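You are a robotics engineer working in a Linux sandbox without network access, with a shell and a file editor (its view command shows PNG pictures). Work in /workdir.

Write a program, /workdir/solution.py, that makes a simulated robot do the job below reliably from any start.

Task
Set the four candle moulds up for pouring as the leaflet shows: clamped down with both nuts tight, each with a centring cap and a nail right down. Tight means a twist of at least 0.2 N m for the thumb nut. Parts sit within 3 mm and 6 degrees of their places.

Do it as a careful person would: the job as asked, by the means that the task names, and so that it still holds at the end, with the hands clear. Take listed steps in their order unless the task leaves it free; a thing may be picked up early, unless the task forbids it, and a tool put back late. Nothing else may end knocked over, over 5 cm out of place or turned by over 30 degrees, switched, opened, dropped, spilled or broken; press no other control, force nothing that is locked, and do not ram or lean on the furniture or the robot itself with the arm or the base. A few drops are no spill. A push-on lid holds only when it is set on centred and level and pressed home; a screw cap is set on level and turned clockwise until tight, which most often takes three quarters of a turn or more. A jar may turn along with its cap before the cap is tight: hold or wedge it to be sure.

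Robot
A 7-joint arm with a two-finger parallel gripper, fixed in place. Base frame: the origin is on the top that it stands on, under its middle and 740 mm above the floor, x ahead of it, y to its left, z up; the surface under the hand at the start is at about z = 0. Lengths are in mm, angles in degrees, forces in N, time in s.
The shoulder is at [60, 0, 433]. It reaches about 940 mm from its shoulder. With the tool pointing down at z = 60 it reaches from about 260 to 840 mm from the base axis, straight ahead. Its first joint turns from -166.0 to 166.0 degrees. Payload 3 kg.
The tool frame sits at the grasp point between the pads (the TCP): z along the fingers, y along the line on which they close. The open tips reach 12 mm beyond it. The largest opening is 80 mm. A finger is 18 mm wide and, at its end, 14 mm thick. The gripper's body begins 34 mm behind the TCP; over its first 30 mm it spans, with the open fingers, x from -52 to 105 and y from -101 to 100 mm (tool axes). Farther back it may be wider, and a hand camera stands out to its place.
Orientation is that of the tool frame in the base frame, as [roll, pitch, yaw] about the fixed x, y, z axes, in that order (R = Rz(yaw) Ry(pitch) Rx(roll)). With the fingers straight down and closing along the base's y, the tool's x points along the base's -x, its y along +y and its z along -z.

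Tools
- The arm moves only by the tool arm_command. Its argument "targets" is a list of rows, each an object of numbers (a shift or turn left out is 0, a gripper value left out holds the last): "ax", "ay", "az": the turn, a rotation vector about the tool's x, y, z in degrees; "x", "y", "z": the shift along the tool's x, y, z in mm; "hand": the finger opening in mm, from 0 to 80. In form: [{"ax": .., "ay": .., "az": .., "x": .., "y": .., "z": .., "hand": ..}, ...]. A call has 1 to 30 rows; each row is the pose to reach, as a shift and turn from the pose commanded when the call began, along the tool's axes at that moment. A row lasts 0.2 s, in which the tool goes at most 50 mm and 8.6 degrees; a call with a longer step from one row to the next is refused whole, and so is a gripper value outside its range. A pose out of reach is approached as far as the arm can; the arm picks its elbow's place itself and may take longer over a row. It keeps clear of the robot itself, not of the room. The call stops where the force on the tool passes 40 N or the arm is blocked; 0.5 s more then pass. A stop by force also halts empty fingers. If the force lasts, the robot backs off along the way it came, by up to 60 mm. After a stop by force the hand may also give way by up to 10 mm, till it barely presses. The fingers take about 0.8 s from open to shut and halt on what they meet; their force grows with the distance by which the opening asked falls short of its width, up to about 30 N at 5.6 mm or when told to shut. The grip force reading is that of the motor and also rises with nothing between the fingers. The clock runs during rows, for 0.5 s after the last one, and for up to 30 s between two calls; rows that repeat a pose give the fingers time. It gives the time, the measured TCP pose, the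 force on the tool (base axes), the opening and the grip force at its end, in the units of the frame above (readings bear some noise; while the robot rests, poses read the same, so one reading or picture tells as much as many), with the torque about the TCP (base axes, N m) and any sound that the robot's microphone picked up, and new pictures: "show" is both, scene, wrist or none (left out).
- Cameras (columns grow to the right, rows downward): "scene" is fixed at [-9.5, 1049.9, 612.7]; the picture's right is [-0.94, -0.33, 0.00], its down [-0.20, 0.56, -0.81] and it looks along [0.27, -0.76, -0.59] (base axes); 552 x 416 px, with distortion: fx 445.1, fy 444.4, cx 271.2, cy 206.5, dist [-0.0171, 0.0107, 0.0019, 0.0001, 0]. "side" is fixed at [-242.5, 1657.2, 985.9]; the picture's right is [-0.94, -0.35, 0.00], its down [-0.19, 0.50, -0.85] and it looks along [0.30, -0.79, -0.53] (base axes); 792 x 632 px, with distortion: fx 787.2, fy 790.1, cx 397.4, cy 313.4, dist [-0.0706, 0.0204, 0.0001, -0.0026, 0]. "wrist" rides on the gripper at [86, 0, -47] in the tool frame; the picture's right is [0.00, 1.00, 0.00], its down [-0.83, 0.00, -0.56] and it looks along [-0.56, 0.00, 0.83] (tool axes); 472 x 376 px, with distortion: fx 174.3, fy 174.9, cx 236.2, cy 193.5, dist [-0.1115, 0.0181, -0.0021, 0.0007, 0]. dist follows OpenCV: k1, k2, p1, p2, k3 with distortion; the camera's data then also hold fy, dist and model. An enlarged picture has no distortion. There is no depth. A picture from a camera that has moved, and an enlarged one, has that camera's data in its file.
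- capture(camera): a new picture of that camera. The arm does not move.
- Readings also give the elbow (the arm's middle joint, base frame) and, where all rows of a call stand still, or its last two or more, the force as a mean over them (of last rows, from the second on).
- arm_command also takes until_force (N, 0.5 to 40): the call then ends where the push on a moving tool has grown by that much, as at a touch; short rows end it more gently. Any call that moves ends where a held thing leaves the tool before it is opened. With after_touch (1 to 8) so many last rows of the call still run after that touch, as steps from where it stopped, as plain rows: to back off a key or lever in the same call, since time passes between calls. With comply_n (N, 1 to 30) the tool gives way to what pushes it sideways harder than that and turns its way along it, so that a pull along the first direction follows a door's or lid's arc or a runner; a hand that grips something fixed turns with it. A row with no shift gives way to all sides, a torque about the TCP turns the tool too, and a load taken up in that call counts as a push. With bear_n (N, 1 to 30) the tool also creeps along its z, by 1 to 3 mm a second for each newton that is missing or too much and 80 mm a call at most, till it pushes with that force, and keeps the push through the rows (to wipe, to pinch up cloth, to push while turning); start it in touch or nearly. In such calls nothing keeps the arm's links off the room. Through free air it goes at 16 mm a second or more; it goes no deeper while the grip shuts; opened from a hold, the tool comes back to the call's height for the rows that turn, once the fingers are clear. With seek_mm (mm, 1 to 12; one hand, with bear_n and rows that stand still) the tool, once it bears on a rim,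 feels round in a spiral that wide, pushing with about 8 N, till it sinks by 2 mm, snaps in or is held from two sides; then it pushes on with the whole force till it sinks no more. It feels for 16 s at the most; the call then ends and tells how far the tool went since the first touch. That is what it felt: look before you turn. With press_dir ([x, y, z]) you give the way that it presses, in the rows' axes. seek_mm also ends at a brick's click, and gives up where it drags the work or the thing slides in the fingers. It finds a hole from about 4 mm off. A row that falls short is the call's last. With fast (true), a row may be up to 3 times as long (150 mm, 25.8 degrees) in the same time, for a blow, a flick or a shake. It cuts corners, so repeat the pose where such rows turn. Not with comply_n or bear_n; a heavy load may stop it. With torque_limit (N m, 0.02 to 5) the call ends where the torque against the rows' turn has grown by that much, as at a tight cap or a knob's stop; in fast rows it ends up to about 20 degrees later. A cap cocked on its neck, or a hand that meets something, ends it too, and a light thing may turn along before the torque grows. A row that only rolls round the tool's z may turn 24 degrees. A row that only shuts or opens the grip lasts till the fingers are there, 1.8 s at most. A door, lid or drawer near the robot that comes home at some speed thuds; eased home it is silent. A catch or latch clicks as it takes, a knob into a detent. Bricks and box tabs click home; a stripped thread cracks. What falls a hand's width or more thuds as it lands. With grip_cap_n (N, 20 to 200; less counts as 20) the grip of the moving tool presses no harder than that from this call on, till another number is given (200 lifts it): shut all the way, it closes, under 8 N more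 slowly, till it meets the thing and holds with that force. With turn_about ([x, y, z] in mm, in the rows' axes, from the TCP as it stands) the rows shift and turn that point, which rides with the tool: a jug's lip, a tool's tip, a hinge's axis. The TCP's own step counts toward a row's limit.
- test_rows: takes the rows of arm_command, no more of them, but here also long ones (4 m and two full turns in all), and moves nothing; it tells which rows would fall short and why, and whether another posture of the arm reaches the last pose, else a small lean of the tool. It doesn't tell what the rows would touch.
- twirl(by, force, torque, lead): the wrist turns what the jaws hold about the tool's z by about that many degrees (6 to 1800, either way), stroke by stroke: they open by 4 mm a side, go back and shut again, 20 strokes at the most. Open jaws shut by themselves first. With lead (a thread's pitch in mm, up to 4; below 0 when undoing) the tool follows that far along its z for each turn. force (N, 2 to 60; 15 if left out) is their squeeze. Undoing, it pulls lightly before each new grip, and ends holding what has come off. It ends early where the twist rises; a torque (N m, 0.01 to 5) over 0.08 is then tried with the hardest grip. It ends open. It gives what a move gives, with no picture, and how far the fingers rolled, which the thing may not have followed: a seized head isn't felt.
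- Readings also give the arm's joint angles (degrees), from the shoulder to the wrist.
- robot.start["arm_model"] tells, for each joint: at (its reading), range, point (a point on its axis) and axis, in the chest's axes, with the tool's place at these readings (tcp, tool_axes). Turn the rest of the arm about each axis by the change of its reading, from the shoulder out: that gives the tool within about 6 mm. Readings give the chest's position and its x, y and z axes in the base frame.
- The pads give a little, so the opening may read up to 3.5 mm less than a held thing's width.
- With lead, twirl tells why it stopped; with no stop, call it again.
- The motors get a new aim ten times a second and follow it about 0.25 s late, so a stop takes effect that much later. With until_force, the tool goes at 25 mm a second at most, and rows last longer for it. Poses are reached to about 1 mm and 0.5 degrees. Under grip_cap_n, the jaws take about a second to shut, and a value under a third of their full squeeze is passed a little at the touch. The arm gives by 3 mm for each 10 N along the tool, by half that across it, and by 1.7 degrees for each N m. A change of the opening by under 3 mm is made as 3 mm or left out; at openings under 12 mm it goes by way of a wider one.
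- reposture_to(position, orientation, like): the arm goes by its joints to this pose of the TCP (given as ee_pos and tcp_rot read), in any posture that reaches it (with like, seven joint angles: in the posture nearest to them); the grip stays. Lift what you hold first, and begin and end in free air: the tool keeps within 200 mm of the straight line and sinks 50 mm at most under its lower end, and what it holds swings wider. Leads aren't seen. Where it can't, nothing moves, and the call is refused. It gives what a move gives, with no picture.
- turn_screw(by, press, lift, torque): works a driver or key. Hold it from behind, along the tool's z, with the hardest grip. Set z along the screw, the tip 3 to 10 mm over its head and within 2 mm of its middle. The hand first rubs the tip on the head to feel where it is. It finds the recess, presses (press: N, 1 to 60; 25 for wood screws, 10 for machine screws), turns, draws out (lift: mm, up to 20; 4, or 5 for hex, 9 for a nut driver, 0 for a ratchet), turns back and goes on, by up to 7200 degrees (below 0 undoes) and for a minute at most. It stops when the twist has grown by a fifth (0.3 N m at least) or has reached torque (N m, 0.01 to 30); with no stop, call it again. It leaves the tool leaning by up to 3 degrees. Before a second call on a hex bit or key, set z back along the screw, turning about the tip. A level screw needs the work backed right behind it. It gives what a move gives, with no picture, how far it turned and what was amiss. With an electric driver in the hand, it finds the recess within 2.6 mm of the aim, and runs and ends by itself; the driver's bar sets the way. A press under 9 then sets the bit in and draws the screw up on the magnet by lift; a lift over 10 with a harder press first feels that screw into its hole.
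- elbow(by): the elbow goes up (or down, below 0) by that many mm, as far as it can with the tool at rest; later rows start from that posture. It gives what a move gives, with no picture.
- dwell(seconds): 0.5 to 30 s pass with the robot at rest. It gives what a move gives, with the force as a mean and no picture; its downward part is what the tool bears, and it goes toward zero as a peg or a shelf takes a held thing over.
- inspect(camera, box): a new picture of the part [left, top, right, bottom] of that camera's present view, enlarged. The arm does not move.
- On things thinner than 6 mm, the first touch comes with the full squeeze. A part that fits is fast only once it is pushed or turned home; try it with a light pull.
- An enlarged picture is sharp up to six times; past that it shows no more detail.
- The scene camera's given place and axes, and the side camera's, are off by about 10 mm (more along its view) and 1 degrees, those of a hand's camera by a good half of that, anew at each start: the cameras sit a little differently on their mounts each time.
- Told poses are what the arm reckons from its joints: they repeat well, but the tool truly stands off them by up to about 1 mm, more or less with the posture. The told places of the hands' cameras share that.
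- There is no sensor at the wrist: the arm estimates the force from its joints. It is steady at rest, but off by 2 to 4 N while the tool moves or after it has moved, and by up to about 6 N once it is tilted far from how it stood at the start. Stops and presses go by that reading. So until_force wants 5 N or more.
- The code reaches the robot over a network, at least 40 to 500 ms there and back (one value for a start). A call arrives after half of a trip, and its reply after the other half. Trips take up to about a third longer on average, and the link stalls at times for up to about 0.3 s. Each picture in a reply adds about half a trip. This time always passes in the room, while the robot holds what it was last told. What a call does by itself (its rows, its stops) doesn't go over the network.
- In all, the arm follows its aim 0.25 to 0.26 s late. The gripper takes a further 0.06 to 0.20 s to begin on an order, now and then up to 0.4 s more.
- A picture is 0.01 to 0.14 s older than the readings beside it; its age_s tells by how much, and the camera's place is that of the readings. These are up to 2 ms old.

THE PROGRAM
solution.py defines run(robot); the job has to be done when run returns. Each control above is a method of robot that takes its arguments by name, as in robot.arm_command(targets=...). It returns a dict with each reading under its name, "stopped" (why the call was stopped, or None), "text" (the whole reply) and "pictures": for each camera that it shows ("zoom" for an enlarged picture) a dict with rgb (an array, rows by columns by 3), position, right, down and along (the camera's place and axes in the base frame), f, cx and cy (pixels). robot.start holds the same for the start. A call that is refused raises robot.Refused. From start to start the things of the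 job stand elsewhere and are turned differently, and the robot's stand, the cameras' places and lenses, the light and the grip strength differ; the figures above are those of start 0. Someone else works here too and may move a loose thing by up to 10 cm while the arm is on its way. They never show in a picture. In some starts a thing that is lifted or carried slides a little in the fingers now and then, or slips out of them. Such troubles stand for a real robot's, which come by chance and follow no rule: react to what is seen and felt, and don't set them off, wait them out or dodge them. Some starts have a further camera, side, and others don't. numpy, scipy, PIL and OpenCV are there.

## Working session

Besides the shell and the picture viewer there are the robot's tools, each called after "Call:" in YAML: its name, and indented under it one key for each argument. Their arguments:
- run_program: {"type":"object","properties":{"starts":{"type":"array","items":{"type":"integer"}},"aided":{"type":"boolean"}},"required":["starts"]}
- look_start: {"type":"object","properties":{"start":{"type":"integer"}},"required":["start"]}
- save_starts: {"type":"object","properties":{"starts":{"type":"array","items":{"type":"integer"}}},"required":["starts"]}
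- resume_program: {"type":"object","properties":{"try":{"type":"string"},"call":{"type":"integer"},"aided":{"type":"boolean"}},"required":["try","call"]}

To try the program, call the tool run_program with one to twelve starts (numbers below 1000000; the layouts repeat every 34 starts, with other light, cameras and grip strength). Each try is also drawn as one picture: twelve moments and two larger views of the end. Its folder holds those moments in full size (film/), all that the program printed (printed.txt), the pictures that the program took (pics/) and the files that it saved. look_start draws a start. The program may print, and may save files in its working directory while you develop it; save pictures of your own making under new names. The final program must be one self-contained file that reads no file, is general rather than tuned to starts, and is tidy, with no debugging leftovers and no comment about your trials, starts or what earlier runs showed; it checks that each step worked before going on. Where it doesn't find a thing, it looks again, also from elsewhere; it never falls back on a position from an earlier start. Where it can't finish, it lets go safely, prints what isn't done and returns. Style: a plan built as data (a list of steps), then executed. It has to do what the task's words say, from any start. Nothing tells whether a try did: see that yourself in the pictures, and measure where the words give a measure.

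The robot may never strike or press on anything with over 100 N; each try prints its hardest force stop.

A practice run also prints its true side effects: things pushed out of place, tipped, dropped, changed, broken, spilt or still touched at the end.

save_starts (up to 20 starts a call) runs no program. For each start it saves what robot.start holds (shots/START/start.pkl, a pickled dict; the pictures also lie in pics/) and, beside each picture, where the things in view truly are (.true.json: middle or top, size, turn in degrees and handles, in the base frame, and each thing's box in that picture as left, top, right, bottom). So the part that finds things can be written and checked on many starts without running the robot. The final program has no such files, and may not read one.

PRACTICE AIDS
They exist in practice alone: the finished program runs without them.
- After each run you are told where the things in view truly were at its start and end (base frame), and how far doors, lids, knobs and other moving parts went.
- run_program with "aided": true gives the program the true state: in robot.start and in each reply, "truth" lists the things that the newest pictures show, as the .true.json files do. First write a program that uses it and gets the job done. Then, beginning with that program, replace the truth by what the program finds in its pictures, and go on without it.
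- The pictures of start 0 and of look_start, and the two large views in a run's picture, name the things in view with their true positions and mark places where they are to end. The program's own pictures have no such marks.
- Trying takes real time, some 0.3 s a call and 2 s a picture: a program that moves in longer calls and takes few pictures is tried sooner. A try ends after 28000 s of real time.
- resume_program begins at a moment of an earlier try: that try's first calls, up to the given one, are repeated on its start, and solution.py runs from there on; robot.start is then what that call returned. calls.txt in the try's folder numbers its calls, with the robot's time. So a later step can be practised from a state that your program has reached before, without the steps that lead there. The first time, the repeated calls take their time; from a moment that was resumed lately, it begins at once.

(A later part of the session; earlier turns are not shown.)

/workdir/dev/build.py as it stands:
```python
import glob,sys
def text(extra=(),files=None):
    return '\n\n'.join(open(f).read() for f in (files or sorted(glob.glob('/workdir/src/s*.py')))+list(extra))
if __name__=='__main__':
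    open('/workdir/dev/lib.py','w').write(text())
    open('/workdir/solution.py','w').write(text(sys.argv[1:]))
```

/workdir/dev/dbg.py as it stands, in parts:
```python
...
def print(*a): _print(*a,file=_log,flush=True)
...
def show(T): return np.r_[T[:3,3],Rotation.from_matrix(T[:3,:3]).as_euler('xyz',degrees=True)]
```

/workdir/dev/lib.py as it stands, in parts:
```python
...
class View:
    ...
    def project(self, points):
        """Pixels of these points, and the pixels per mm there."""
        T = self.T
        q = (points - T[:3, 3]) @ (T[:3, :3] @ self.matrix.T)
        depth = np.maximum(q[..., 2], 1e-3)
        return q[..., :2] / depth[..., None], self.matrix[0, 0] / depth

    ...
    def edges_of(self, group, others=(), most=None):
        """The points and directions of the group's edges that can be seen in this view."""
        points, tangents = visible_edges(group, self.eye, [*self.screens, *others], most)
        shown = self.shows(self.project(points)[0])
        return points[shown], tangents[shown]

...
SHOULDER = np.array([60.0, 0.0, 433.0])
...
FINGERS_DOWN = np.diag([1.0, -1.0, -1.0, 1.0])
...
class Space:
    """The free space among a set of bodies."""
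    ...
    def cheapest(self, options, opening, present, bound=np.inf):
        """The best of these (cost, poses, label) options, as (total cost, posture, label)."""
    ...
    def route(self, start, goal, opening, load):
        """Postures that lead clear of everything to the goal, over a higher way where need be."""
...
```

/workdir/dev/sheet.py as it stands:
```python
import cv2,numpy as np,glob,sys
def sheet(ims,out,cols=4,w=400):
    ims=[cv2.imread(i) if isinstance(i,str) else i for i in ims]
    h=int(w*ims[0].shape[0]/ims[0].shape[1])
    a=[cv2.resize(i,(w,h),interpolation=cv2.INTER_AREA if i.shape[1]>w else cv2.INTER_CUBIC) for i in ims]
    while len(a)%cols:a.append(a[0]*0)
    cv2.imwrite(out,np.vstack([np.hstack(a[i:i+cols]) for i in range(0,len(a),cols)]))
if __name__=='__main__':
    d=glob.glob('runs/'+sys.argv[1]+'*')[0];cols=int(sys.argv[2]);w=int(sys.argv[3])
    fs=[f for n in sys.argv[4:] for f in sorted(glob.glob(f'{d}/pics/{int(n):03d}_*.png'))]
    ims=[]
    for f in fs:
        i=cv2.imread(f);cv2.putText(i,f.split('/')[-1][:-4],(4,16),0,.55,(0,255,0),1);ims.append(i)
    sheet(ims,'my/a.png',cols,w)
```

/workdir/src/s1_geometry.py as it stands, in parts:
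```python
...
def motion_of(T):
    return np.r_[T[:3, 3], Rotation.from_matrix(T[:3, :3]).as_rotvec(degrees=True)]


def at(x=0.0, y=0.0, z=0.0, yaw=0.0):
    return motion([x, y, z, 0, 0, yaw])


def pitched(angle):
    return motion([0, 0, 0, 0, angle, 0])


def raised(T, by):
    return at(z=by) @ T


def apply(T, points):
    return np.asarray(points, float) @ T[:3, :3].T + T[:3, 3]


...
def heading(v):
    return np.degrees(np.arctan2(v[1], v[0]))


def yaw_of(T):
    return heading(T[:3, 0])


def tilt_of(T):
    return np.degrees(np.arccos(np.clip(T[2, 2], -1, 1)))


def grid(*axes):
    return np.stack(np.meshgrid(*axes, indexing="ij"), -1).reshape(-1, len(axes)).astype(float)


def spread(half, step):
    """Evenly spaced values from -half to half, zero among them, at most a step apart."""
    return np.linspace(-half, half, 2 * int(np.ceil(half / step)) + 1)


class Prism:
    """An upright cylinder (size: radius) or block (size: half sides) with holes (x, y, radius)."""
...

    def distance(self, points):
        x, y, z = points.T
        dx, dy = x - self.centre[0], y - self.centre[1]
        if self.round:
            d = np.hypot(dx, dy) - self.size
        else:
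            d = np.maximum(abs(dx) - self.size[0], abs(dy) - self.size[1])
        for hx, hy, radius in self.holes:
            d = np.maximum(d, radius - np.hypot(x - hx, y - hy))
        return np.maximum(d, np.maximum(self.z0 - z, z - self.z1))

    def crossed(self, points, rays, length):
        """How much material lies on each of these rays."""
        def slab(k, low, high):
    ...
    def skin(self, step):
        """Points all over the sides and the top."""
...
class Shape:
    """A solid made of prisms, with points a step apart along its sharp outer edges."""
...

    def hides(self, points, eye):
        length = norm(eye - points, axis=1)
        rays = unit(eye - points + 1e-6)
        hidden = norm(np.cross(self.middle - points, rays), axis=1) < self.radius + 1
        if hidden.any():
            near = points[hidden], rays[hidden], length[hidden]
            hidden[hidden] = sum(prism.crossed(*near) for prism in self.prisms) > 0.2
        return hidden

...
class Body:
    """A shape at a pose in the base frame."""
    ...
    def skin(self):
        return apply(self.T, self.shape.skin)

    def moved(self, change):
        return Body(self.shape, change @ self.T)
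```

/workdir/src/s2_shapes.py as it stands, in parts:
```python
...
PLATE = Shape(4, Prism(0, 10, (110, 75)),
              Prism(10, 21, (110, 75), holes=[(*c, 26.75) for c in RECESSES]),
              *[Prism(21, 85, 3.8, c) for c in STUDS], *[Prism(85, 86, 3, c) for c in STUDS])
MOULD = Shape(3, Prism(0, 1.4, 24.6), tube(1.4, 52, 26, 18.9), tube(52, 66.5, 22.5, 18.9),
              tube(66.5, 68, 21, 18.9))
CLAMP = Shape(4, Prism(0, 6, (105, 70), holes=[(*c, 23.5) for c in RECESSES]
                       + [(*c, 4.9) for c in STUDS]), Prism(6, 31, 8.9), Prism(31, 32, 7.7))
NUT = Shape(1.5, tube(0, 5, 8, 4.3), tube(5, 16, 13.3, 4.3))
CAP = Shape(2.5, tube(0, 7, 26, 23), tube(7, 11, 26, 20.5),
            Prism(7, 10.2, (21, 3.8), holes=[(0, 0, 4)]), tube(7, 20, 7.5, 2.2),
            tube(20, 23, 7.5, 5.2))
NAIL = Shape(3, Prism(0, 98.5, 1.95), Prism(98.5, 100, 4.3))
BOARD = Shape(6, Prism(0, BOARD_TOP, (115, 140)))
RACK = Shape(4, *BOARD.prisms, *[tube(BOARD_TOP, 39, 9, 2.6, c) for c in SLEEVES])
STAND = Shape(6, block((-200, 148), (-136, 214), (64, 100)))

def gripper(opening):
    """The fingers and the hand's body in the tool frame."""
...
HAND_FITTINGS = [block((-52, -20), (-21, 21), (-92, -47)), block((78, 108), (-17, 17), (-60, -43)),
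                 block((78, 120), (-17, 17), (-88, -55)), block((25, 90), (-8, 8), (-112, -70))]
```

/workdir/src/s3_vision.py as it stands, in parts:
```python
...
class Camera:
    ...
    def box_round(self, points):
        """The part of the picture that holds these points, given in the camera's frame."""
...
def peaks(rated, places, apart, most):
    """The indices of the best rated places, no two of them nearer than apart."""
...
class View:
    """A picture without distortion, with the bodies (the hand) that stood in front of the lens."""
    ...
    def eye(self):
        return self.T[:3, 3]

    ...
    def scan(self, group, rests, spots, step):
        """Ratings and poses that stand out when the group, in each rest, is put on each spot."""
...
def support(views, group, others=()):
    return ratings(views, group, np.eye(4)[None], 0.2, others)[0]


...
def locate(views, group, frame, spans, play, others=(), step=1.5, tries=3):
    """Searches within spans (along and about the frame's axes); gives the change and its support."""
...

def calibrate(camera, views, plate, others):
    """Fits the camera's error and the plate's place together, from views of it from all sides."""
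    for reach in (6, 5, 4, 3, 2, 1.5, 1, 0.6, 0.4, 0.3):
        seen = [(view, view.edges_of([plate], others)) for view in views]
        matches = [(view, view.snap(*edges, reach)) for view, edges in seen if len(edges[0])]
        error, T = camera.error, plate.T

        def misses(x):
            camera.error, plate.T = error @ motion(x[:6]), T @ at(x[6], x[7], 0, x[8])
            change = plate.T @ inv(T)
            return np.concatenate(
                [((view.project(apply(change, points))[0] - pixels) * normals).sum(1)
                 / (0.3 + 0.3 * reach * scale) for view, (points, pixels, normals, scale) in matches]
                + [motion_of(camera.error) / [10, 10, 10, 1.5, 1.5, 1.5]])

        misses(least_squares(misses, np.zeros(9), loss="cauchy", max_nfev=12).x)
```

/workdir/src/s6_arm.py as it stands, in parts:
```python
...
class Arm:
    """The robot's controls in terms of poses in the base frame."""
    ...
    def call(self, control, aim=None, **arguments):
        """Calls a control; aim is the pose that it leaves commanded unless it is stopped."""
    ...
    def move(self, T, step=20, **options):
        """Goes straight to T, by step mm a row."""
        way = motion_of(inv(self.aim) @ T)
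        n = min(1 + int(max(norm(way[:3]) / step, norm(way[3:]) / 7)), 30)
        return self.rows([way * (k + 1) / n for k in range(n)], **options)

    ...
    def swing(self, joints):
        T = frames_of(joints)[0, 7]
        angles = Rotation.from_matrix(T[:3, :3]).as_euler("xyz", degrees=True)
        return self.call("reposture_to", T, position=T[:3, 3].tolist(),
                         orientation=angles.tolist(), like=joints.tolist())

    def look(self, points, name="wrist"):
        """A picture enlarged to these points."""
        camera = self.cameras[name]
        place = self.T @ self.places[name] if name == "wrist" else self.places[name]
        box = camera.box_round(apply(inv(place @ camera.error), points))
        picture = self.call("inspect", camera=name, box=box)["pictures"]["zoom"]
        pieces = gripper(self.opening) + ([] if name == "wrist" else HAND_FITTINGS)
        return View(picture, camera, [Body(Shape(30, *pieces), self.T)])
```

```bash
cd /workdir && python3 - <<'E'
s=open('src/s2_shapes.py').read()
s=s.replace('''STAND = Shape''','''LEAFLET = Shape(8, Prism(0, 2, (210, 148)))
STAND = Shape''')
s+='''

class Kind:
    """A sort of part.

    holds: the heights at which the pads may take it, with its width there. entry: how deep its seat
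    guides it. tilts: how it may lie if it has fallen over. keyed: whether its yaw matters.
    """

    def __init__(self, name, shape, count, holds, entry, tilts, keyed=False):
        self.name, self.shape, self.count, self.holds = name, shape, count, holds
        self.entry, self.tilts, self.keyed = entry, tilts, keyed

    def rests(self, tilt, step):
        """Its poses on the ground at this tilt, a step of yaw apart."""
        yaws = np.arange(0, 360 if tilt % 180 else 180 if self.keyed else 1, step)
        return [at(yaw=yaw) @ self.shape.resting(pitched(tilt)) for yaw in yaws]


CLAMPS = Kind("clamp plate", CLAMP, 1, [(19, 18)], 24, (6, 15), keyed=True)
MOULDS = Kind("mould", MOULD, 4, [(62.5, 44.5), (42, 51.5)], 11, (90, 180, 12))
CAPS = Kind("cap", CAP, 4, [(21.5, 14.5), (23.5, 14.5), (25, 14.5), (11, 51.5), (6, 51.5)], 7,
            (15, 147, 180, 90), keyed=True)
NUTS = Kind("nut", NUT, 2, [(13, 25), (15, 25), (11, 25)], 11, (14, 32, 50, 70, 90, 180))
NAILS = Kind("nail", NAIL, 4, [(85, 3.7)], 80, (89, 84, 75))
KINDS = [CLAMPS, MOULDS, CAPS, NAILS, NUTS]
'''
open('src/s2_shapes.py','w').write(s)

s=open('src/s1_geometry.py').read()
s=s.replace('''    def hides(self, points, eye):''','''    def resting(self, turn):
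        """The pose in which, turned so, it stands on z = 0 with its middle over the origin."""
        x, y, _ = apply(turn, self.middle)
        return at(-x, -y, -apply(turn, self.skin)[:, 2].min()) @ turn

    def hides(self, points, eye):''')
s+='''
    def distance(self, points):
        return self.shape.distance(apply(inv(self.T), points))

    def overlaps(self, other):
        return other.distance(np.vstack([self.skin, (self.skin + self.middle) / 2])).min() < -3


def around(bodies, margin):
    """Points that enclose these bodies with a margin."""
    points = np.vstack([body.skin[::5] for body in bodies])
    return (points[:, None] + margin * np.vstack([np.eye(3), -np.eye(3)])).reshape(-1, 3)
'''
open('src/s1_geometry.py','w').write(s)

s=open('src/s3_vision.py').read()
s=s.replace('''def calibrate(''','''def sightings(views, group, rests, spots, step, others=(), most=8):
    """The likeliest poses of the group in these rests near these spots, with their support."""
    found = [hit for view in views for hit in view.scan(group, rests, spots, step)]
    middles = np.array([apply(T, group[0].shape.middle) for _, T in found])
    turn = min(np.degrees(step / group[0].shape.radius), 8)
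    results = []
    for k in peaks([rating for rating, _ in found], middles, 3 * step, most):
        T = found[k][1]
        tip = turn * (1 < tilt_of(T) < 179)
        change, share = locate(views, [body.moved(T) for body in group], at(*middles[k]),
                               [step, step, 0, 0, 0, turn], [step, step, 1 + tip / 2, tip, tip, turn],
                               others, step / 2, tries=1)
        results.append((share, change @ T))
    return sorted(results, key=lambda result: -result[0])


def calibrate(''')
open('src/s3_vision.py','w').write(s)

s=open('src/s6_arm.py').read()
a=s.index('    def look(self')
s=s[:a]+'''    def box_round(self, points, name):
        camera = self.cameras[name]
        place = self.T @ self.places[name] if name == "wrist" else self.places[name]
        return camera.box_round(apply(inv(place @ camera.error), points))

    def enlarge(self, box, name):
        picture = self.call("inspect", camera=name, box=[int(v) for v in box])["pictures"]["zoom"]
        pieces = gripper(self.opening) + ([] if name == "wrist" else HAND_FITTINGS)
        return View(picture, self.cameras[name], [Body(Shape(30, *pieces), self.T)])

    def glance(self, name):
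        """A camera's whole picture."""
        picture = self.call("capture", camera=name)["pictures"][name]
        return View(picture, self.cameras[name], [Body(Shape(30, *gripper(self.opening)), self.T)])

    def look(self, points, name="wrist"):
        """A picture enlarged to these points."""
        return self.enlarge(self.box_round(points, name), name)

    def look_closely(self, points, name="wrist"):
        """Four overlapping pictures that together show these points."""
        low, high = np.reshape(self.box_round(points, name), (2, 2))
        return [self.enlarge(np.r_[low + share * (high - low), low + (share + 0.6) * (high - low)], name)
                for share in grid((0, 0.4), (0, 0.4))]
'''
open('src/s6_arm.py','w').write(s)
E
cat > dev/x5.py <<'E'
def run(robot):
    try:run2(robot)
    except Exception:
        import traceback;print(traceback.format_exc()[-900:])
def run2(robot):
    arm=Arm(robot);I=np.eye(4);out={}
    spots=grid(spread(900,7),spread(900,7),[0]);r=norm(spots[:,:2]-SHOULDER[:2],axis=1);spots=spots[(r>150)&(r<850)]
    sv=arm.glance('scene');rests=[at(yaw=y) for y in range(0,180,6)]
    s,T=sightings([sv],[Body(PLATE,I)],rests,spots,7,most=3)[0];plate=Body(PLATE,T);print(s,show(T));out['scene']=sv;out['rough']=T
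    bodies=[Body(STAND,I),plate]
    def travel(q):
        for j in Space(bodies).route(arm.joints,q,arm.opening,None):
            try:arm.swing(j)
            except Setback:
                for jj in np.linspace(arm.joints,j,5)[1:]:arm.swing(jj)
    def over(p,dist,side):
        t=arm.places['wrist'][:3,3]+dist*np.array([-np.sin(np.radians(20)),0,np.cos(np.radians(20))])
        side+=heading(SHOULDER-p)
        o=[(abs(y)/40+abs(l)/20,[at(*p,side+y)@FINGERS_DOWN@pitched(l)@at(*-t)],0) for y in spread(165,15) for l in (0,15,-15,30)]
        travel(Space(bodies).cheapest(o,80,arm.joints)[1])
    arm.move(raised(arm.T,max(330-arm.T[2,3],1)))
    wide=[];close=[]
    for side in (-110,0,110):
        over(plate.T[:3,3],400,side);wide.append(arm.enlarge([0,0,*arm.cameras['wrist'].size],'wrist'));out['raw%d'%side]=arm.glance('wrist')
        close.append(arm.look(around([plate],50)))
    s,T=sightings(close,[Body(PLATE,I)],rests,plate.T[:3,3]*[1,1,0]+grid(spread(80,5),spread(80,5),[0]),5,most=2)[0];plate.T=at(*T[:2,3],0,yaw_of(T));print(s,show(T))
    for side in (120,0,-120):
        over(plate.T[:3,3],215,side);close.append(arm.look(around([plate],10)))
    cam=arm.cameras['wrist']
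    calibrate(cam,close,plate,[]);print('cal',motion_of(cam.error),show(plate.T),support(close,[plate]))
    out.update(wide=wide,close=close,plate=plate.T,error=cam.error)
    near=plate.T[:3,3]+grid(spread(450,6),spread(450,6),[0])
    for n,sh,ys in (('rack',RACK,360),('board',BOARD,180)):
        f=sightings(wide,[Body(sh,I)],[at(yaw=y) for y in range(0,ys,4)],near,6,bodies)
        print(n,[(round(s,2),show(T)[[0,1,5]]) for s,T in f[:3]])
        b=[Body(sh,T) for s,T in f if not any(Body(sh,T).overlaps(o) for o in bodies)][0];bodies.append(b);out[n]=b.T;out[n+'v']=[]
        for side in (-70,70):
            over(b.T[:3,3],330,side);out[n+'v']+=arm.look_closely(around([b],35))
    def pack(v):
        if isinstance(v,list):return [pack(x) for x in v]
        if isinstance(v,View):return dict(rgb=v.rgb,matrix=v.matrix,told=v.told,hand=v.screens[0].T)
        return v
    pickle.dump({k:pack(v) for k,v in out.items()},open('survey.pkl','wb'))
E
python3 dev/build.py dev/dbg.py dev/x5.py
```

```text
(no output)
```

Call:
run_program:
  starts: [6,21,20,27]

```text
start 6: the program ran to its end; ended at 83 s after 40 calls; force stops 0; side effects: none; picture: runs/010_start6/film.png
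truly, at the start (base frame, mm): cooling plate middle [239.0, 245.0, 43.0], turned -91.0 degrees; single mould middle [315.0, 82.0, 43.0], turned -90.0 degrees; centring cap middle [220.0, 82.0, 21.0], turned -90.0 degrees; long nail middle [274.0, 588.0, 59.0], turned -90.0 degrees; single mould middle [315.0, 0.0, 43.0], turned -90.0 degrees; centring cap middle [220.0, 0.0, 21.0], turned -90.0 degrees; long nail middle [274.0, 543.0, 59.0], turned -90.0 degrees; single mould middle [410.0, 82.0, 43.0], turned -90.0 degrees; centring cap middle [220.0, -82.0, 21.0], turned -90.0 degrees; long nail middle [274.0, 498.0, 59.0], turned -90.0 degrees; single mould middle [410.0, 0.0, 43.0], turned -90.0 degrees; centring cap middle [315.0, -82.0, 21.0], turned -90.0 degrees; long nail middle [274.0, 453.0, 59.0], turned -90.0 degrees; clamp plate middle [382.0, 520.0, 25.0], turned -90.0 degrees; thumb nut middle [166.0, 604.0, 13.0], turned 96.0 degrees; thumb nut middle [170.0, 458.0, 10.0], turned 168.0 degrees
truly, at the end (base frame, mm): cooling plate middle [239.0, 245.0, 43.0], turned -91.0 degrees; single mould middle [315.0, 82.0, 43.0], turned -90.0 degrees; centring cap middle [220.0, 82.0, 21.0], turned -90.0 degrees; long nail middle [274.0, 588.0, 59.0], turned -90.0 degrees; single mould middle [315.0, 0.0, 43.0], turned -90.0 degrees; centring cap middle [220.0, 0.0, 21.0], turned -90.0 degrees; long nail middle [274.0, 543.0, 59.0], turned -90.0 degrees; single mould middle [410.0, 82.0, 43.0], turned -90.0 degrees; centring cap middle [220.0, -82.0, 21.0], turned -90.0 degrees; long nail middle [274.0, 498.0, 59.0], turned -90.0 degrees; single mould middle [410.0, 0.0, 43.0], turned -90.0 degrees; centring cap middle [315.0, -82.0, 21.0], turned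 -90.0 degrees; long nail middle [274.0, 453.0, 59.0], turned -90.0 degrees; clamp plate middle [382.0, 520.0, 25.0], turned -90.0 degrees; thumb nut middle [166.0, 604.0, 13.0], turned 96.0 degrees; thumb nut middle [170.0, 458.0, 10.0], turned 168.0 degrees

start 21: the program ran to its end; ended at 75 s after 40 calls; force stops 0; side effects: none; picture: runs/010_start21/film.png
truly, at the start (base frame, mm): cooling plate middle [257.0, 261.0, 43.0], turned -89.0 degrees; single mould middle [286.0, 90.0, 43.0], turned 7.0 degrees; centring cap middle [187.0, 76.0, 21.0], turned -90.0 degrees; long nail middle [276.0, 600.0, 59.0], turned -89.0 degrees; single mould middle [282.0, -6.0, 43.0], turned -90.0 degrees; centring cap middle [187.0, -6.0, 21.0], turned -90.0 degrees; long nail middle [277.0, 555.0, 59.0], turned -89.0 degrees; single mould middle [377.0, 76.0, 43.0], turned -90.0 degrees; centring cap middle [187.0, -88.0, 21.0], turned -90.0 degrees; long nail middle [278.0, 510.0, 59.0], turned -89.0 degrees; single mould middle [377.0, -6.0, 43.0], turned -90.0 degrees; centring cap middle [282.0, -88.0, 21.0], turned -90.0 degrees; long nail middle [279.0, 465.0, 59.0], turned -89.0 degrees; clamp plate middle [425.0, 571.0, 25.0], turned -178.0 degrees; thumb nut middle [167.0, 590.0, 13.0], turned -89.0 degrees; thumb nut middle [199.0, 469.0, 17.0], turned -128.0 degrees
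truly, at the end (base frame, mm): cooling plate middle [257.0, 261.0, 43.0], turned -89.0 degrees; single mould middle [286.0, 90.0, 43.0], turned 7.0 degrees; centring cap middle [187.0, 76.0, 21.0], turned -90.0 degrees; long nail middle [276.0, 600.0, 59.0], turned -89.0 degrees; single mould middle [282.0, -6.0, 43.0], turned -90.0 degrees; centring cap middle [187.0, -6.0, 21.0], turned -90.0 degrees; long nail middle [277.0, 555.0, 59.0], turned -89.0 degrees; single mould middle [377.0, 76.0, 43.0], turned -90.0 degrees; centring cap middle [187.0, -88.0, 21.0], turned -90.0 degrees; long nail middle [278.0, 510.0, 59.0], turned -89.0 degrees; single mould middle [377.0, -6.0, 43.0], turned -90.0 degrees; centring cap middle [282.0, -88.0, 21.0], turned -90.0 degrees; long nail middle [279.0, 465.0, 59.0], turned -89.0 degrees; clamp plate middle [425.0, 571.0, 25.0], turned -178.0 degrees; thumb nut middle [167.0, 590.0, 13.0], turned -89.0 degrees; thumb nut middle [199.0, 469.0, 17.0], turned -128.0 degrees

start 20: the program ran to its end; ended at 69 s after 40 calls; force stops 0; side effects: none; picture: runs/010_start20/film.png
truly, at the start (base frame, mm): cooling plate middle [394.0, -16.0, 43.0], turned -129.0 degrees; single mould middle [271.0, -139.0, 43.0], turned -88.0 degrees; centring cap middle [218.0, -83.0, 21.0], turned -140.0 degrees; long nail middle [611.0, 216.0, 59.0], turned -134.0 degrees; single mould middle [216.0, -208.0, 43.0], turned -140.0 degrees; centring cap middle [155.0, -135.0, 21.0], turned -140.0 degrees; long nail middle [580.0, 184.0, 59.0], turned -134.0 degrees; single mould middle [356.0, -229.0, 43.0], turned -70.0 degrees; centring cap middle [92.0, -188.0, 21.0], turned -140.0 degrees; long nail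 middle [548.0, 152.0, 59.0], turned -134.0 degrees; single mould middle [276.0, -281.0, 43.0], turned -140.0 degrees; centring cap middle [153.0, -261.0, 21.0], turned -140.0 degrees; long nail middle [517.0, 120.0, 59.0], turned -134.0 degrees; clamp plate middle [640.0, 92.0, 25.0], turned -134.0 degrees; thumb nut middle [556.0, 284.0, 17.0], turned -60.0 degrees; thumb nut middle [423.0, 186.0, 13.0], turned -136.0 degrees
truly, at the end (base frame, mm): cooling plate middle [394.0, -16.0, 43.0], turned -129.0 degrees; single mould middle [271.0, -139.0, 43.0], turned -88.0 degrees; centring cap middle [218.0, -83.0, 21.0], turned -140.0 degrees; long nail middle [611.0, 216.0, 59.0], turned -134.0 degrees; single mould middle [216.0, -208.0, 43.0], turned -140.0 degrees; centring cap middle [155.0, -135.0, 21.0], turned -140.0 degrees; long nail middle [580.0, 184.0, 59.0], turned -134.0 degrees; single mould middle [356.0, -229.0, 43.0], turned -70.0 degrees; centring cap middle [92.0, -188.0, 21.0], turned -140.0 degrees; long nail middle [548.0, 152.0, 59.0], turned -134.0 degrees; single mould middle [276.0, -281.0, 43.0], turned -140.0 degrees; centring cap middle [153.0, -261.0, 21.0], turned -140.0 degrees; long nail middle [517.0, 120.0, 59.0], turned -134.0 degrees; clamp plate middle [640.0, 92.0, 25.0], turned -134.0 degrees; thumb nut middle [556.0, 284.0, 17.0], turned -60.0 degrees; thumb nut middle [423.0, 186.0, 13.0], turned -136.0 degrees

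start 27: the program ran to its end; ended at 69 s after 40 calls; force stops 0; side effects: none; picture: runs/010_start27/film.png
truly, at the start (base frame, mm): cooling plate middle [262.0, 264.0, 43.0], turned -82.0 degrees; single mould middle [315.0, 82.0, 43.0], turned -90.0 degrees; centring cap middle [220.0, 82.0, 21.0], turned -90.0 degrees; long nail middle [274.0, 588.0, 59.0], turned -90.0 degrees; single mould middle [315.0, 0.0, 43.0], turned -90.0 degrees; centring cap middle [220.0, 0.0, 21.0], turned -90.0 degrees; long nail middle [274.0, 543.0, 59.0], turned -90.0 degrees; single mould middle [434.0, 95.0, 43.0], turned 25.0 degrees; centring cap middle [220.0, -82.0, 21.0], turned -90.0 degrees; long nail middle [274.0, 498.0, 59.0], turned -90.0 degrees; single mould middle [410.0, 0.0, 43.0], turned -90.0 degrees; centring cap middle [315.0, -82.0, 21.0], turned -90.0 degrees; long nail middle [274.0, 453.0, 59.0], turned -90.0 degrees; clamp plate middle [382.0, 520.0, 25.0], turned -90.0 degrees; thumb nut middle [170.0, 559.0, 11.0], turned -24.0 degrees; thumb nut middle [238.0, 425.0, 17.0], turned -47.0 degrees
truly, at the end (base frame, mm): cooling plate middle [262.0, 264.0, 43.0], turned -82.0 degrees; single mould middle [315.0, 82.0, 43.0], turned -90.0 degrees; centring cap middle [220.0, 82.0, 21.0], turned -90.0 degrees; long nail middle [274.0, 588.0, 59.0], turned -90.0 degrees; single mould middle [315.0, 0.0, 43.0], turned -90.0 degrees; centring cap middle [220.0, 0.0, 21.0], turned -90.0 degrees; long nail middle [274.0, 543.0, 59.0], turned -90.0 degrees; single mould middle [434.0, 95.0, 43.0], turned 25.0 degrees; centring cap middle [220.0, -82.0, 21.0], turned -90.0 degrees; long nail middle [274.0, 498.0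, 59.0], turned -90.0 degrees; single mould middle [410.0, 0.0, 43.0], turned -90.0 degrees; centring cap middle [315.0, -82.0, 21.0], turned -90.0 degrees; long nail middle [274.0, 453.0, 59.0], turned -90.0 degrees; clamp plate middle [382.0, 520.0, 25.0], turned -90.0 degrees; thumb nut middle [170.0, 559.0, 11.0], turned -24.0 degrees; thumb nut middle [238.0, 425.0, 17.0], turned -47.0 degrees
```

```bash
cd /workdir; for d in runs/01[0-3]*; do echo $d; grep -v "^#" $d/log.txt | cut -c1-220; grep -E "refus|stopp" $d/log.txt | cut -c1-200; done
```

```text
runs/010_start20
0.630396496545816 [406.36 -22.95  -0.54   0.     0.    50.5 ]
0.37601405006230487 [397.53  -9.69   0.59   0.     0.    50.34]
cal [ 4.26 -3.87 -2.15  0.14  0.02 -0.25] [394.86 -15.67   0.     0.     0.    50.61] 0.8543381371084501
rack [(np.float64(0.64), array([ 598.44,  135.57, -134.59])), (np.float64(0.43), array([ 220.15, -211.78, -140.11])), (np.float64(0.43), array([532.7 , 200.36,  45.51]))]
board [(np.float64(0.71), array([598.39, 135.48,  45.37])), (np.float64(0.64), array([ 219.88, -211.57,   39.76])), (np.float64(0.47), array([446.98, -53.83,  51.59]))]
runs/010_start21
0.7544064080146697 [244.27 272.82  -0.39   0.     0.    91.85]
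0.30080180152382974 [252.07 262.99  -1.13   0.     0.    90.78]
cal [-8.22  2.23 -7.38 -0.14  0.26  0.33] [256.95 261.05   0.     0.     0.    90.43] 0.8761889079601466
rack [(np.float64(0.67), array([325.22, 534.22, -89.01])), (np.float64(0.64), array([32.51, 41.77,  0.19])), (np.float64(0.47), array([287.12,  -6.56, -90.21]))]
board [(np.float64(0.82), array([323.67, 534.07,  91.1 ])), (np.float64(0.69), array([287.1 ,  -6.53,  89.77])), (np.float64(0.64), array([32.52, 41.83,  0.16]))]
runs/010_start27
0.7053751648139612 [258.59 249.36  -0.14   0.     0.    97.85]
0.3001477276805234 [257.71 268.65  -1.31   0.     0.    98.07]
cal [-3.54  4.99 -2.39 -0.56  0.89 -0.4 ] [262.23 264.35   0.     0.     0.    98.8 ] 0.8880920194202806
rack [(np.float64(0.65), array([318.54, 521.79, -89.51])), (np.float64(0.42), array([297.71,   1.09,  90.71])), (np.float64(0.42), array([ 601.55,  228.16, -179.3 ]))]
board [(np.float64(0.71), array([318.51, 516.17,  90.59])), (np.float64(0.64), array([323.46,   1.23,  90.74])), (np.float64(0.54), array([601.21, 227.74,   0.81]))]
runs/010_start6
0.6978079028887805 [247.47 244.03   0.04   0.     0.    88.71]
0.5149398534025249 [237.42 246.75   1.2    0.     0.    88.37]
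cal [ 1.02  0.16 10.15  0.38 -0.16  0.63] [238.13 245.01   0.     0.     0.    87.85] 0.8761700707003207
rack [(np.float64(0.68), array([322.77, 519.44, -90.76])), (np.float64(0.46), array([315.3 ,  -1.68,  89.43])), (np.float64(0.44), array([598.27, 200.96, 178.38]))]
board [(np.float64(0.75), array([322.44, 513.69,  89.32])), (np.float64(0.7), array([315.31,  -1.59,  89.43])), (np.float64(0.55), array([289.23,  -1.36,  89.49]))]
```

```bash
cd /workdir && cat > dev/off.py <<'E'
import sys,pickle,json,time,glob;sys.path.insert(0,'/workdir/dev')
from lib import *
from sheet import sheet
np.set_printoptions(precision=2,suppress=True,linewidth=200)
I=np.eye(4)
def show(T): return np.r_[T[:3,3],Rotation.from_matrix(T[:3,:3]).as_euler('xyz',degrees=True)]
def draw(view,group,others=(),S=2):
    im=cv2.resize(view.rgb[:,:,::-1],None,fx=S,fy=S,interpolation=cv2.INTER_CUBIC)
    if group:
        for u in view.project(view.edges_of(group,others)[0])[0]: cv2.circle(im,tuple(int(v) for v in ((u+.5)*S-.5)*8),8,(0,255,0),-1,cv2.LINE_AA,3)
    return im
class C: error=np.eye(4)
def unpack(d,cam,opening=80):
    M=d['matrix'];T=d['told']
    return View(dict(rgb=d['rgb'],f=M[0,0],fy=M[1,1],cx=M[0,2]+.5,cy=M[1,2]+.5,position=T[:3,3],right=T[:3,0],down=T[:3,1],along=T[:3,2]),cam,[Body(Shape(30,*gripper(opening)),d['hand'])])
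def load(f):
    d=pickle.load(open(f,'rb'));cam=C();cam.error=d['error']
    for k,v in d.items():
        if isinstance(v,list):d[k]=[unpack(x,cam) for x in v]
        elif isinstance(v,dict):d[k]=unpack(v,C() if k=='scene' else cam)
    return d
E
cat > dev/t2.py <<'E'
from off import *
d=load('runs/010_start27/survey.pkl')
g=[Body(PLATE,d['plate']),Body(RACK,d['rack']),Body(BOARD,d['board']),Body(STAND,I),Body(LEAFLET,at(536,183,0,180)@LEAFLET.resting(pitched(68)@at(yaw=90)))]
sheet([draw(v,g) for v in d['wide']+[d['raw0']]+d['rackv'][:2]],'my/a.png',3,640)
E
cd /workdir; PYTHONPATH=dev python3 dev/t2.py
```

```text
Traceback (most recent call last):
  File "/workdir/dev/t2.py", line 1, in <module>
    from off import *
  File "/workdir/dev/off.py", line 2, in <module>
    from lib import *
  File "/workdir/dev/lib.py", line 10, in <module>
    import cv2
ModuleNotFoundError: No module named 'cv2'
```

View /workdir/my/a.png

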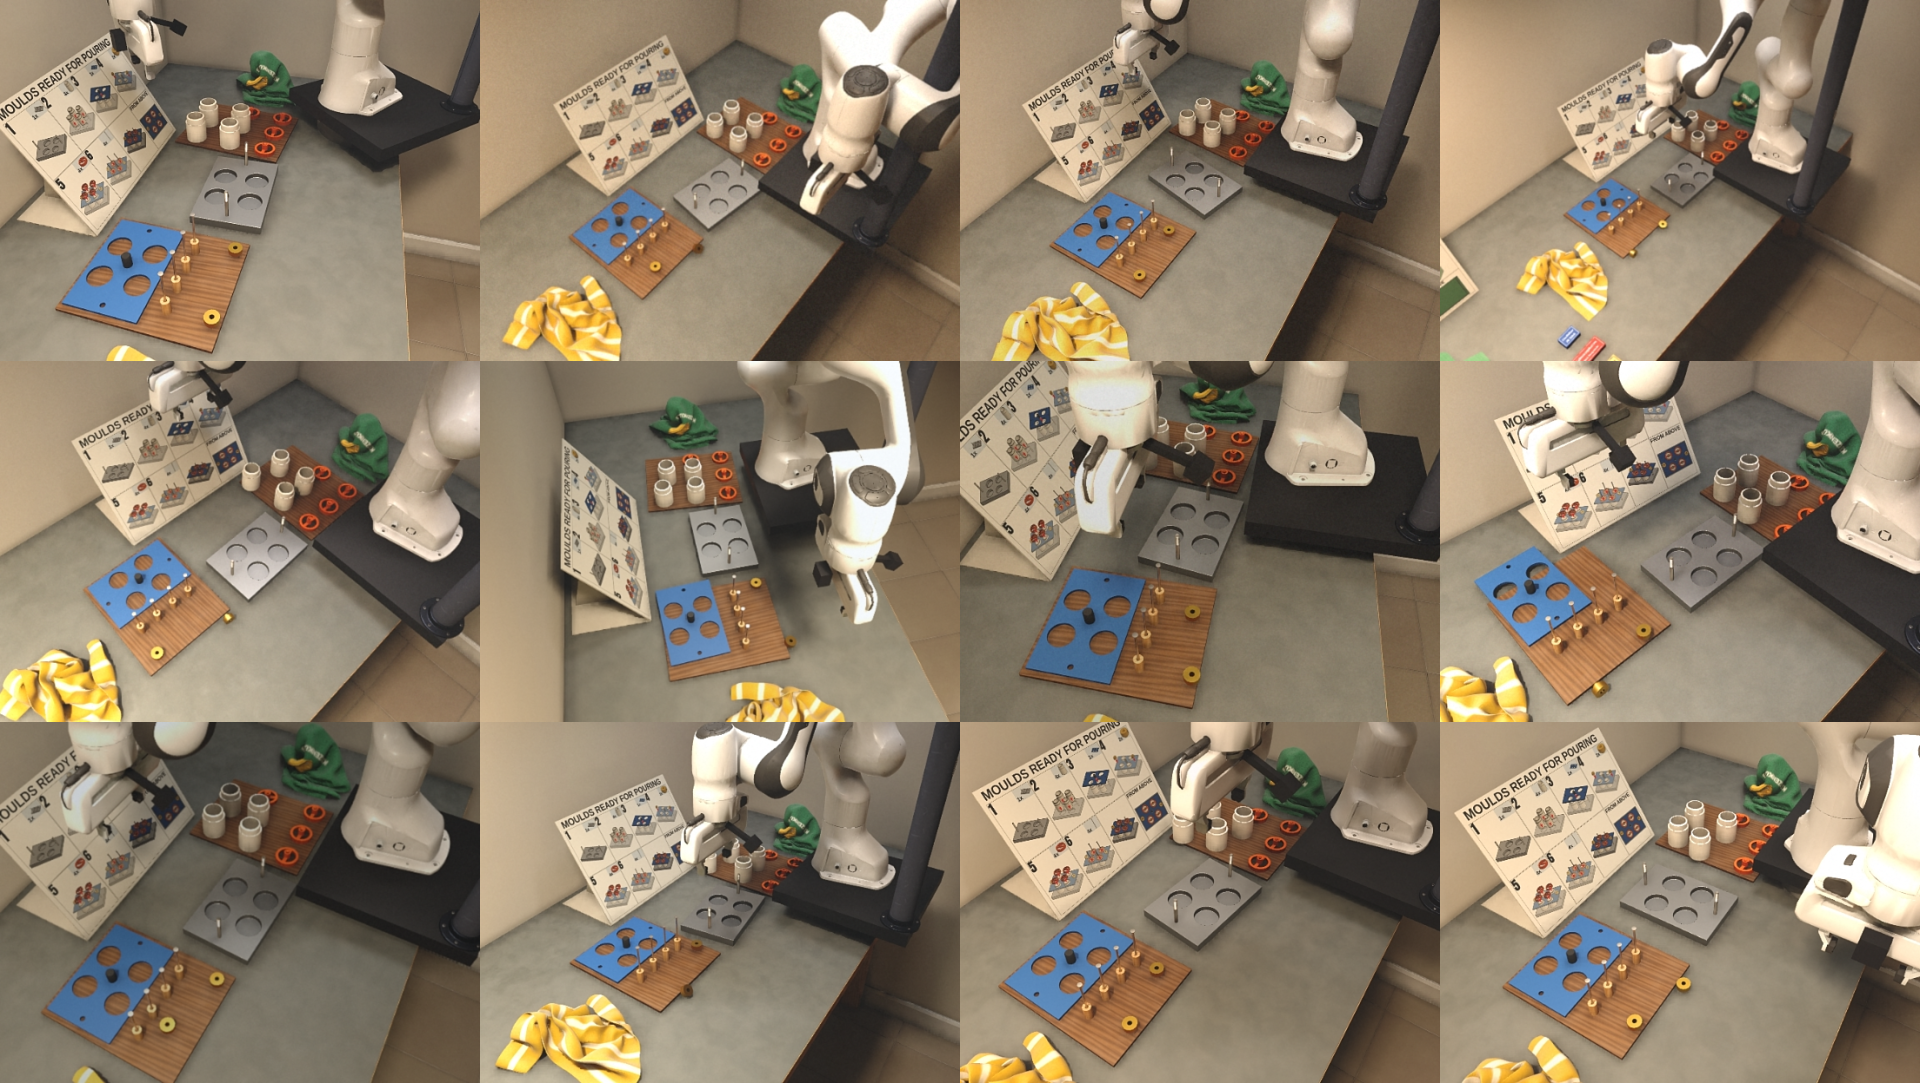

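```bash
cd /workdir; rm my/a.png; sed -i 's/,3,640)/,3,560)/' dev/t2.py; python3 dev/t2.py
```

```text
(no output)
```

View /workdir/my/a.png

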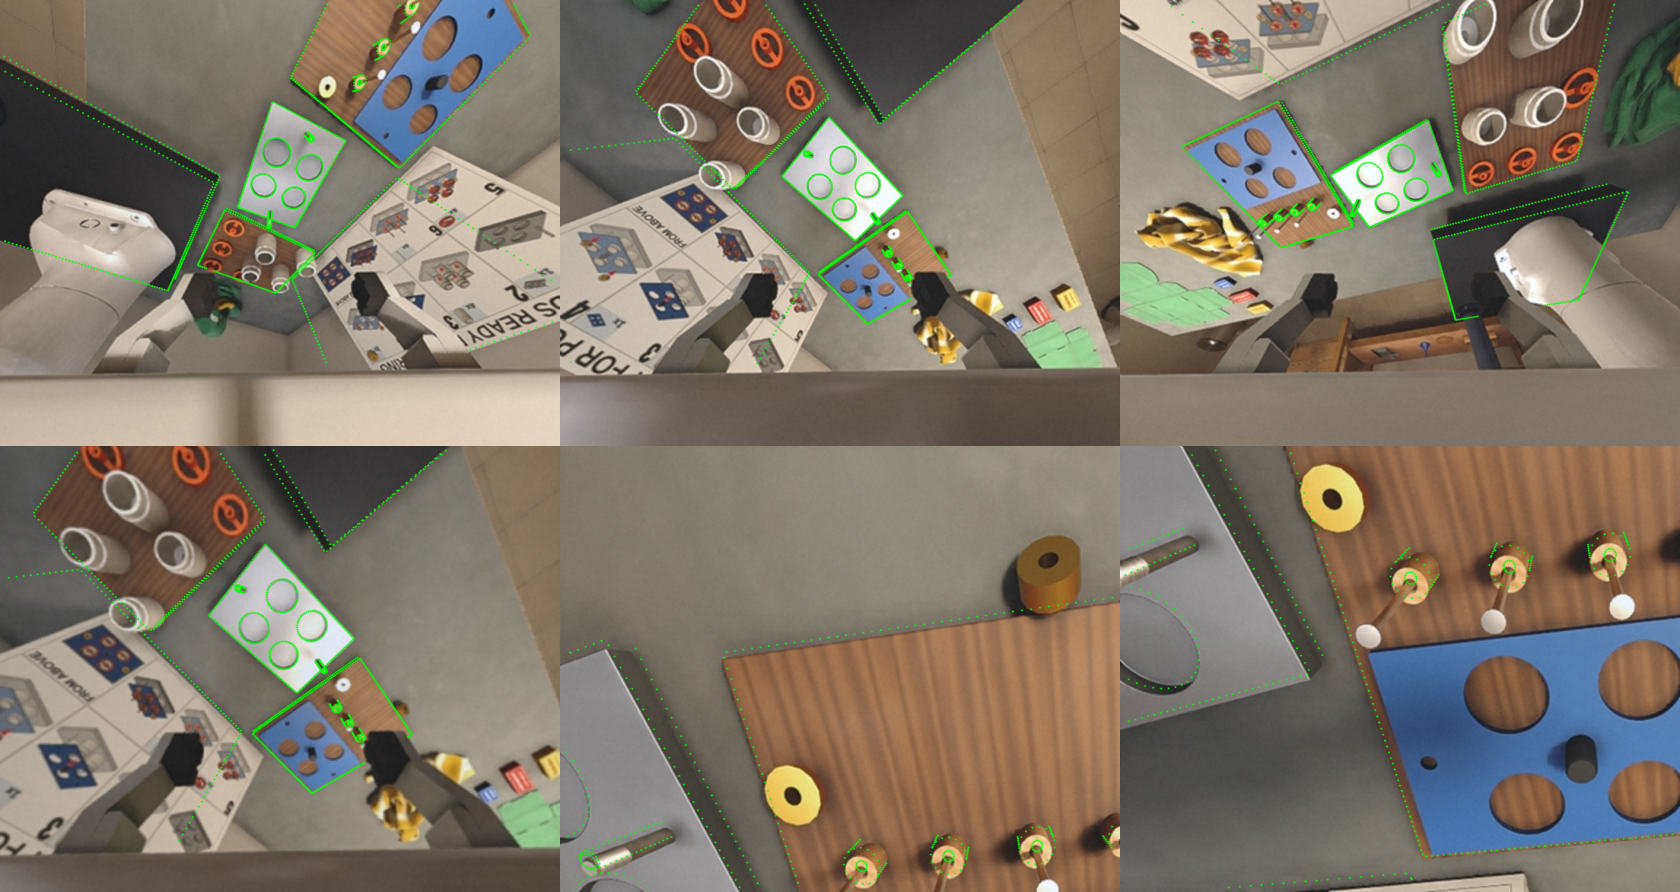

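```bash
cd /workdir; cat > dev/t2.py <<'E'
from off import *
for s in (27,21):
  d=load(f'runs/010_start{s}/survey.pkl')
  for n,sh in (('rack',RACK),):
    for v in d[n+'v']:
        b=Body(sh,d[n]);ch,sup=locate([v],[b],b.T,[6,6,0,0,0,3],[5,5,0,0,0,2]);print(s,show(ch@b.T)[[0,1,5]],round(sup,2),v.told[:3,3])
E
python3 dev/t2.py; grep -h -o '"age_s": [0-9.]*' runs/010_start27/pics/*.json | tr '\n' ' ' | sed 's/"age_s"://g'; sed -n 20,30p runs/010_start27/calls.txt | tr '\n' ';'
```

```text
27 [321.01 520.2  -89.39] 0.55 [206.4 534.5 309.9]
27 [320.89 520.53 -89.4 ] 0.59 [206.3 534.5 309.8]
27 [321.08 519.97 -89.32] 0.55 [206.3 534.5 309.8]
27 [321.06 520.25 -89.15] 0.63 [206.3 534.5 309.8]
27 [314.01 520.75 -89.41] 0.9 [396.7 440.1 309.7]
27 [321.67 520.32 -89.13] 0.66 [396.5 440.1 309.7]
27 [320.46 520.65 -89.35] 0.86 [396.5 440.1 309.7]
27 [321.41 520.59 -89.36] 0.68 [396.5 440.1 309.7]
21 [323.9  534.87 -88.88] 0.6 [212.8 547.3 309.7]
21 [323.31 534.17 -89.01] 0.56 [212.7 547.3 309.7]
21 [323.93 533.03 -88.95] 0.59 [212.7 547.2 309.7]
21 [323.44 533.5  -88.79] 0.56 [212.7 547.2 309.7]
21 [322.63 533.76 -89.  ] 0.76 [402.9 452.5 309.7]
21 [323.28 533.35 -88.93] 0.61 [402.9 452.5 309.7]
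21 [322.53 533.71 -88.94] 0.88 [402.9 452.5 309.7]
21 [323.17 533.42 -89.07] 0.64 [402.9 452.5 309.7]
 0.033  0.032  0.042  0.04  0.027  0.015  0.026  0.043  0.02  0.041  0.016  0.021  0.015  0.029  0.028  0.033  0.041  0.029  0.023  0.014  0.04  0.018  0.032  0.02  0.041  0.018  0.029  0.037  0.015  0.025  0.02  0.014 20 28.9 s inspect;21 47.6 s reposture_to;22 47.8 s inspect;23 48.1 s inspect;24 48.4 s inspect;25 48.7 s inspect;26 53.1 s reposture_to;27 53.3 s inspect;28 53.6 s inspect;29 53.9 s inspect;30 54.2 s inspect;
```

```bash
cd /workdir; cat > dev/t2.py <<'E'
from off import *
for s in (27,21,6,20):
  d=load(f'runs/010_start{s}/survey.pkl');b=Body(PLATE,d['plate']);o=[]
  for n in ('wide','close','rackv','boardv'):
    for i,v in enumerate(d[n]):
        if len(v.edges_of([b])[0])<90:continue
        ch,sup=locate([v],[b],b.T,[9,9,0,0,0,3],[5,5,0,0,0,2]);m=motion_of(inv(b.T)@ch@b.T);o.append('%s%d %.1f %.1f %.1f (%.2f)'%(n[0],i,m[0],m[1],m[5],sup))
  print(s,' | '.join(o))
E
python3 dev/t2.py; ls runs/010_start27/pics/*zoom.json | sed -n '9,11p' | xargs cat
```

```text
27 w0 -0.2 -0.2 0.0 (0.77) | w1 0.5 0.3 0.0 (0.81) | w2 -0.3 0.1 -0.0 (0.80) | c0 -0.2 -0.1 -0.0 (0.88) | c1 -0.0 -0.0 0.0 (0.93) | c2 -0.3 -0.1 -0.0 (0.84) | c3 0.3 0.1 0.0 (0.88) | c4 0.0 0.1 0.0 (0.90) | c5 0.1 -0.0 0.0 (0.89) | r0 -1.6 -2.8 0.0 (0.76) | r1 -1.9 -3.3 0.1 (0.83) | r6 -1.5 -3.1 -0.0 (0.67) | r7 -1.5 -2.8 -0.0 (0.65) | b2 -1.0 3.1 0.2 (0.74) | b7 -0.3 2.9 -0.1 (0.65)
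21 w0 -0.0 -0.8 -0.0 (0.82) | w1 0.0 0.1 -0.0 (0.78) | w2 -0.1 0.1 0.1 (0.76) | c0 -0.0 -0.3 0.0 (0.86) | c1 -0.2 -0.1 0.0 (0.92) | c2 -0.0 -0.1 0.0 (0.82) | c3 0.0 0.1 -0.0 (0.89) | c4 0.0 0.1 -0.0 (0.89) | c5 0.1 0.1 0.1 (0.87) | r0 0.1 0.9 0.1 (0.72) | r1 0.1 0.9 0.0 (0.72) | r6 -0.3 1.1 0.1 (0.63) | b0 0.3 0.7 0.1 (0.73) | b1 0.2 0.7 0.0 (0.74) | b6 -0.2 0.9 0.1 (0.66)
6 w0 -0.1 0.3 -0.0 (0.77) | w1 0.1 0.3 -0.0 (0.83) | w2 -0.1 0.4 -0.0 (0.75) | c0 -0.0 0.5 0.0 (0.90) | c1 -0.1 0.2 -0.0 (0.92) | c2 0.0 0.6 -0.0 (0.84) | c3 0.0 -0.2 -0.1 (0.85) | c4 0.1 -0.1 0.0 (0.90) | c5 0.0 -0.2 0.0 (0.88) | r6 0.3 3.7 0.1 (0.60) | b0 0.3 3.0 0.3 (0.73) | b1 0.2 3.6 -0.0 (0.71) | b6 0.2 3.6 0.1 (0.60)
20 w0 0.2 -0.8 -0.1 (0.81) | w1 0.3 0.0 -0.0 (0.80) | w2 -0.1 -0.2 -0.1 (0.77) | c0 0.0 -0.7 -0.0 (0.83) | c1 -0.1 -0.2 0.0 (0.92) | c2 -0.0 -0.3 -0.0 (0.78) | c3 0.0 0.1 0.0 (0.88) | c4 -0.0 0.2 -0.0 (0.89) | c5 -0.0 0.3 0.0 (0.88) | r1 0.2 0.6 -0.0 (0.82) | r6 -0.3 0.4 0.0 (0.81) | r7 -0.1 0.3 0.0 (0.79) | b1 0.0 0.1 0.0 (0.82) | b6 -0.1 0.3 0.0 (0.82) | b7 -0.0 0.4 -0.0 (0.81)
{"position": [228.7, 336.5, 201.8], "right": [0.9182, 0.3962, 0.0028], "down": [0.3262, -0.7601, 0.5621], "along": [0.2248, -0.5152, -0.8271], "f": 216.6, "cx": 209.4, "cy": 282.1, "age_s": 0.033}{"position": [206.4, 534.5, 309.9], "right": [0.1139, 0.9935, -0.0017], "down": [0.8232, -0.0935, 0.5598], "along": [0.5561, -0.0651, -0.8285], "f": 440.1, "cx": 372.8, "cy": 514.7, "age_s": 0.041}{"position": [206.3, 534.5, 309.8], "right": [0.1144, 0.9934, -0.0012], "down": [0.8232, -0.0942, 0.5598], "along": [0.5561, -0.065, -0.8286], "f": 500.3, "cx": 379.9, "cy": 293.5, "age_s": 0.029}
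```

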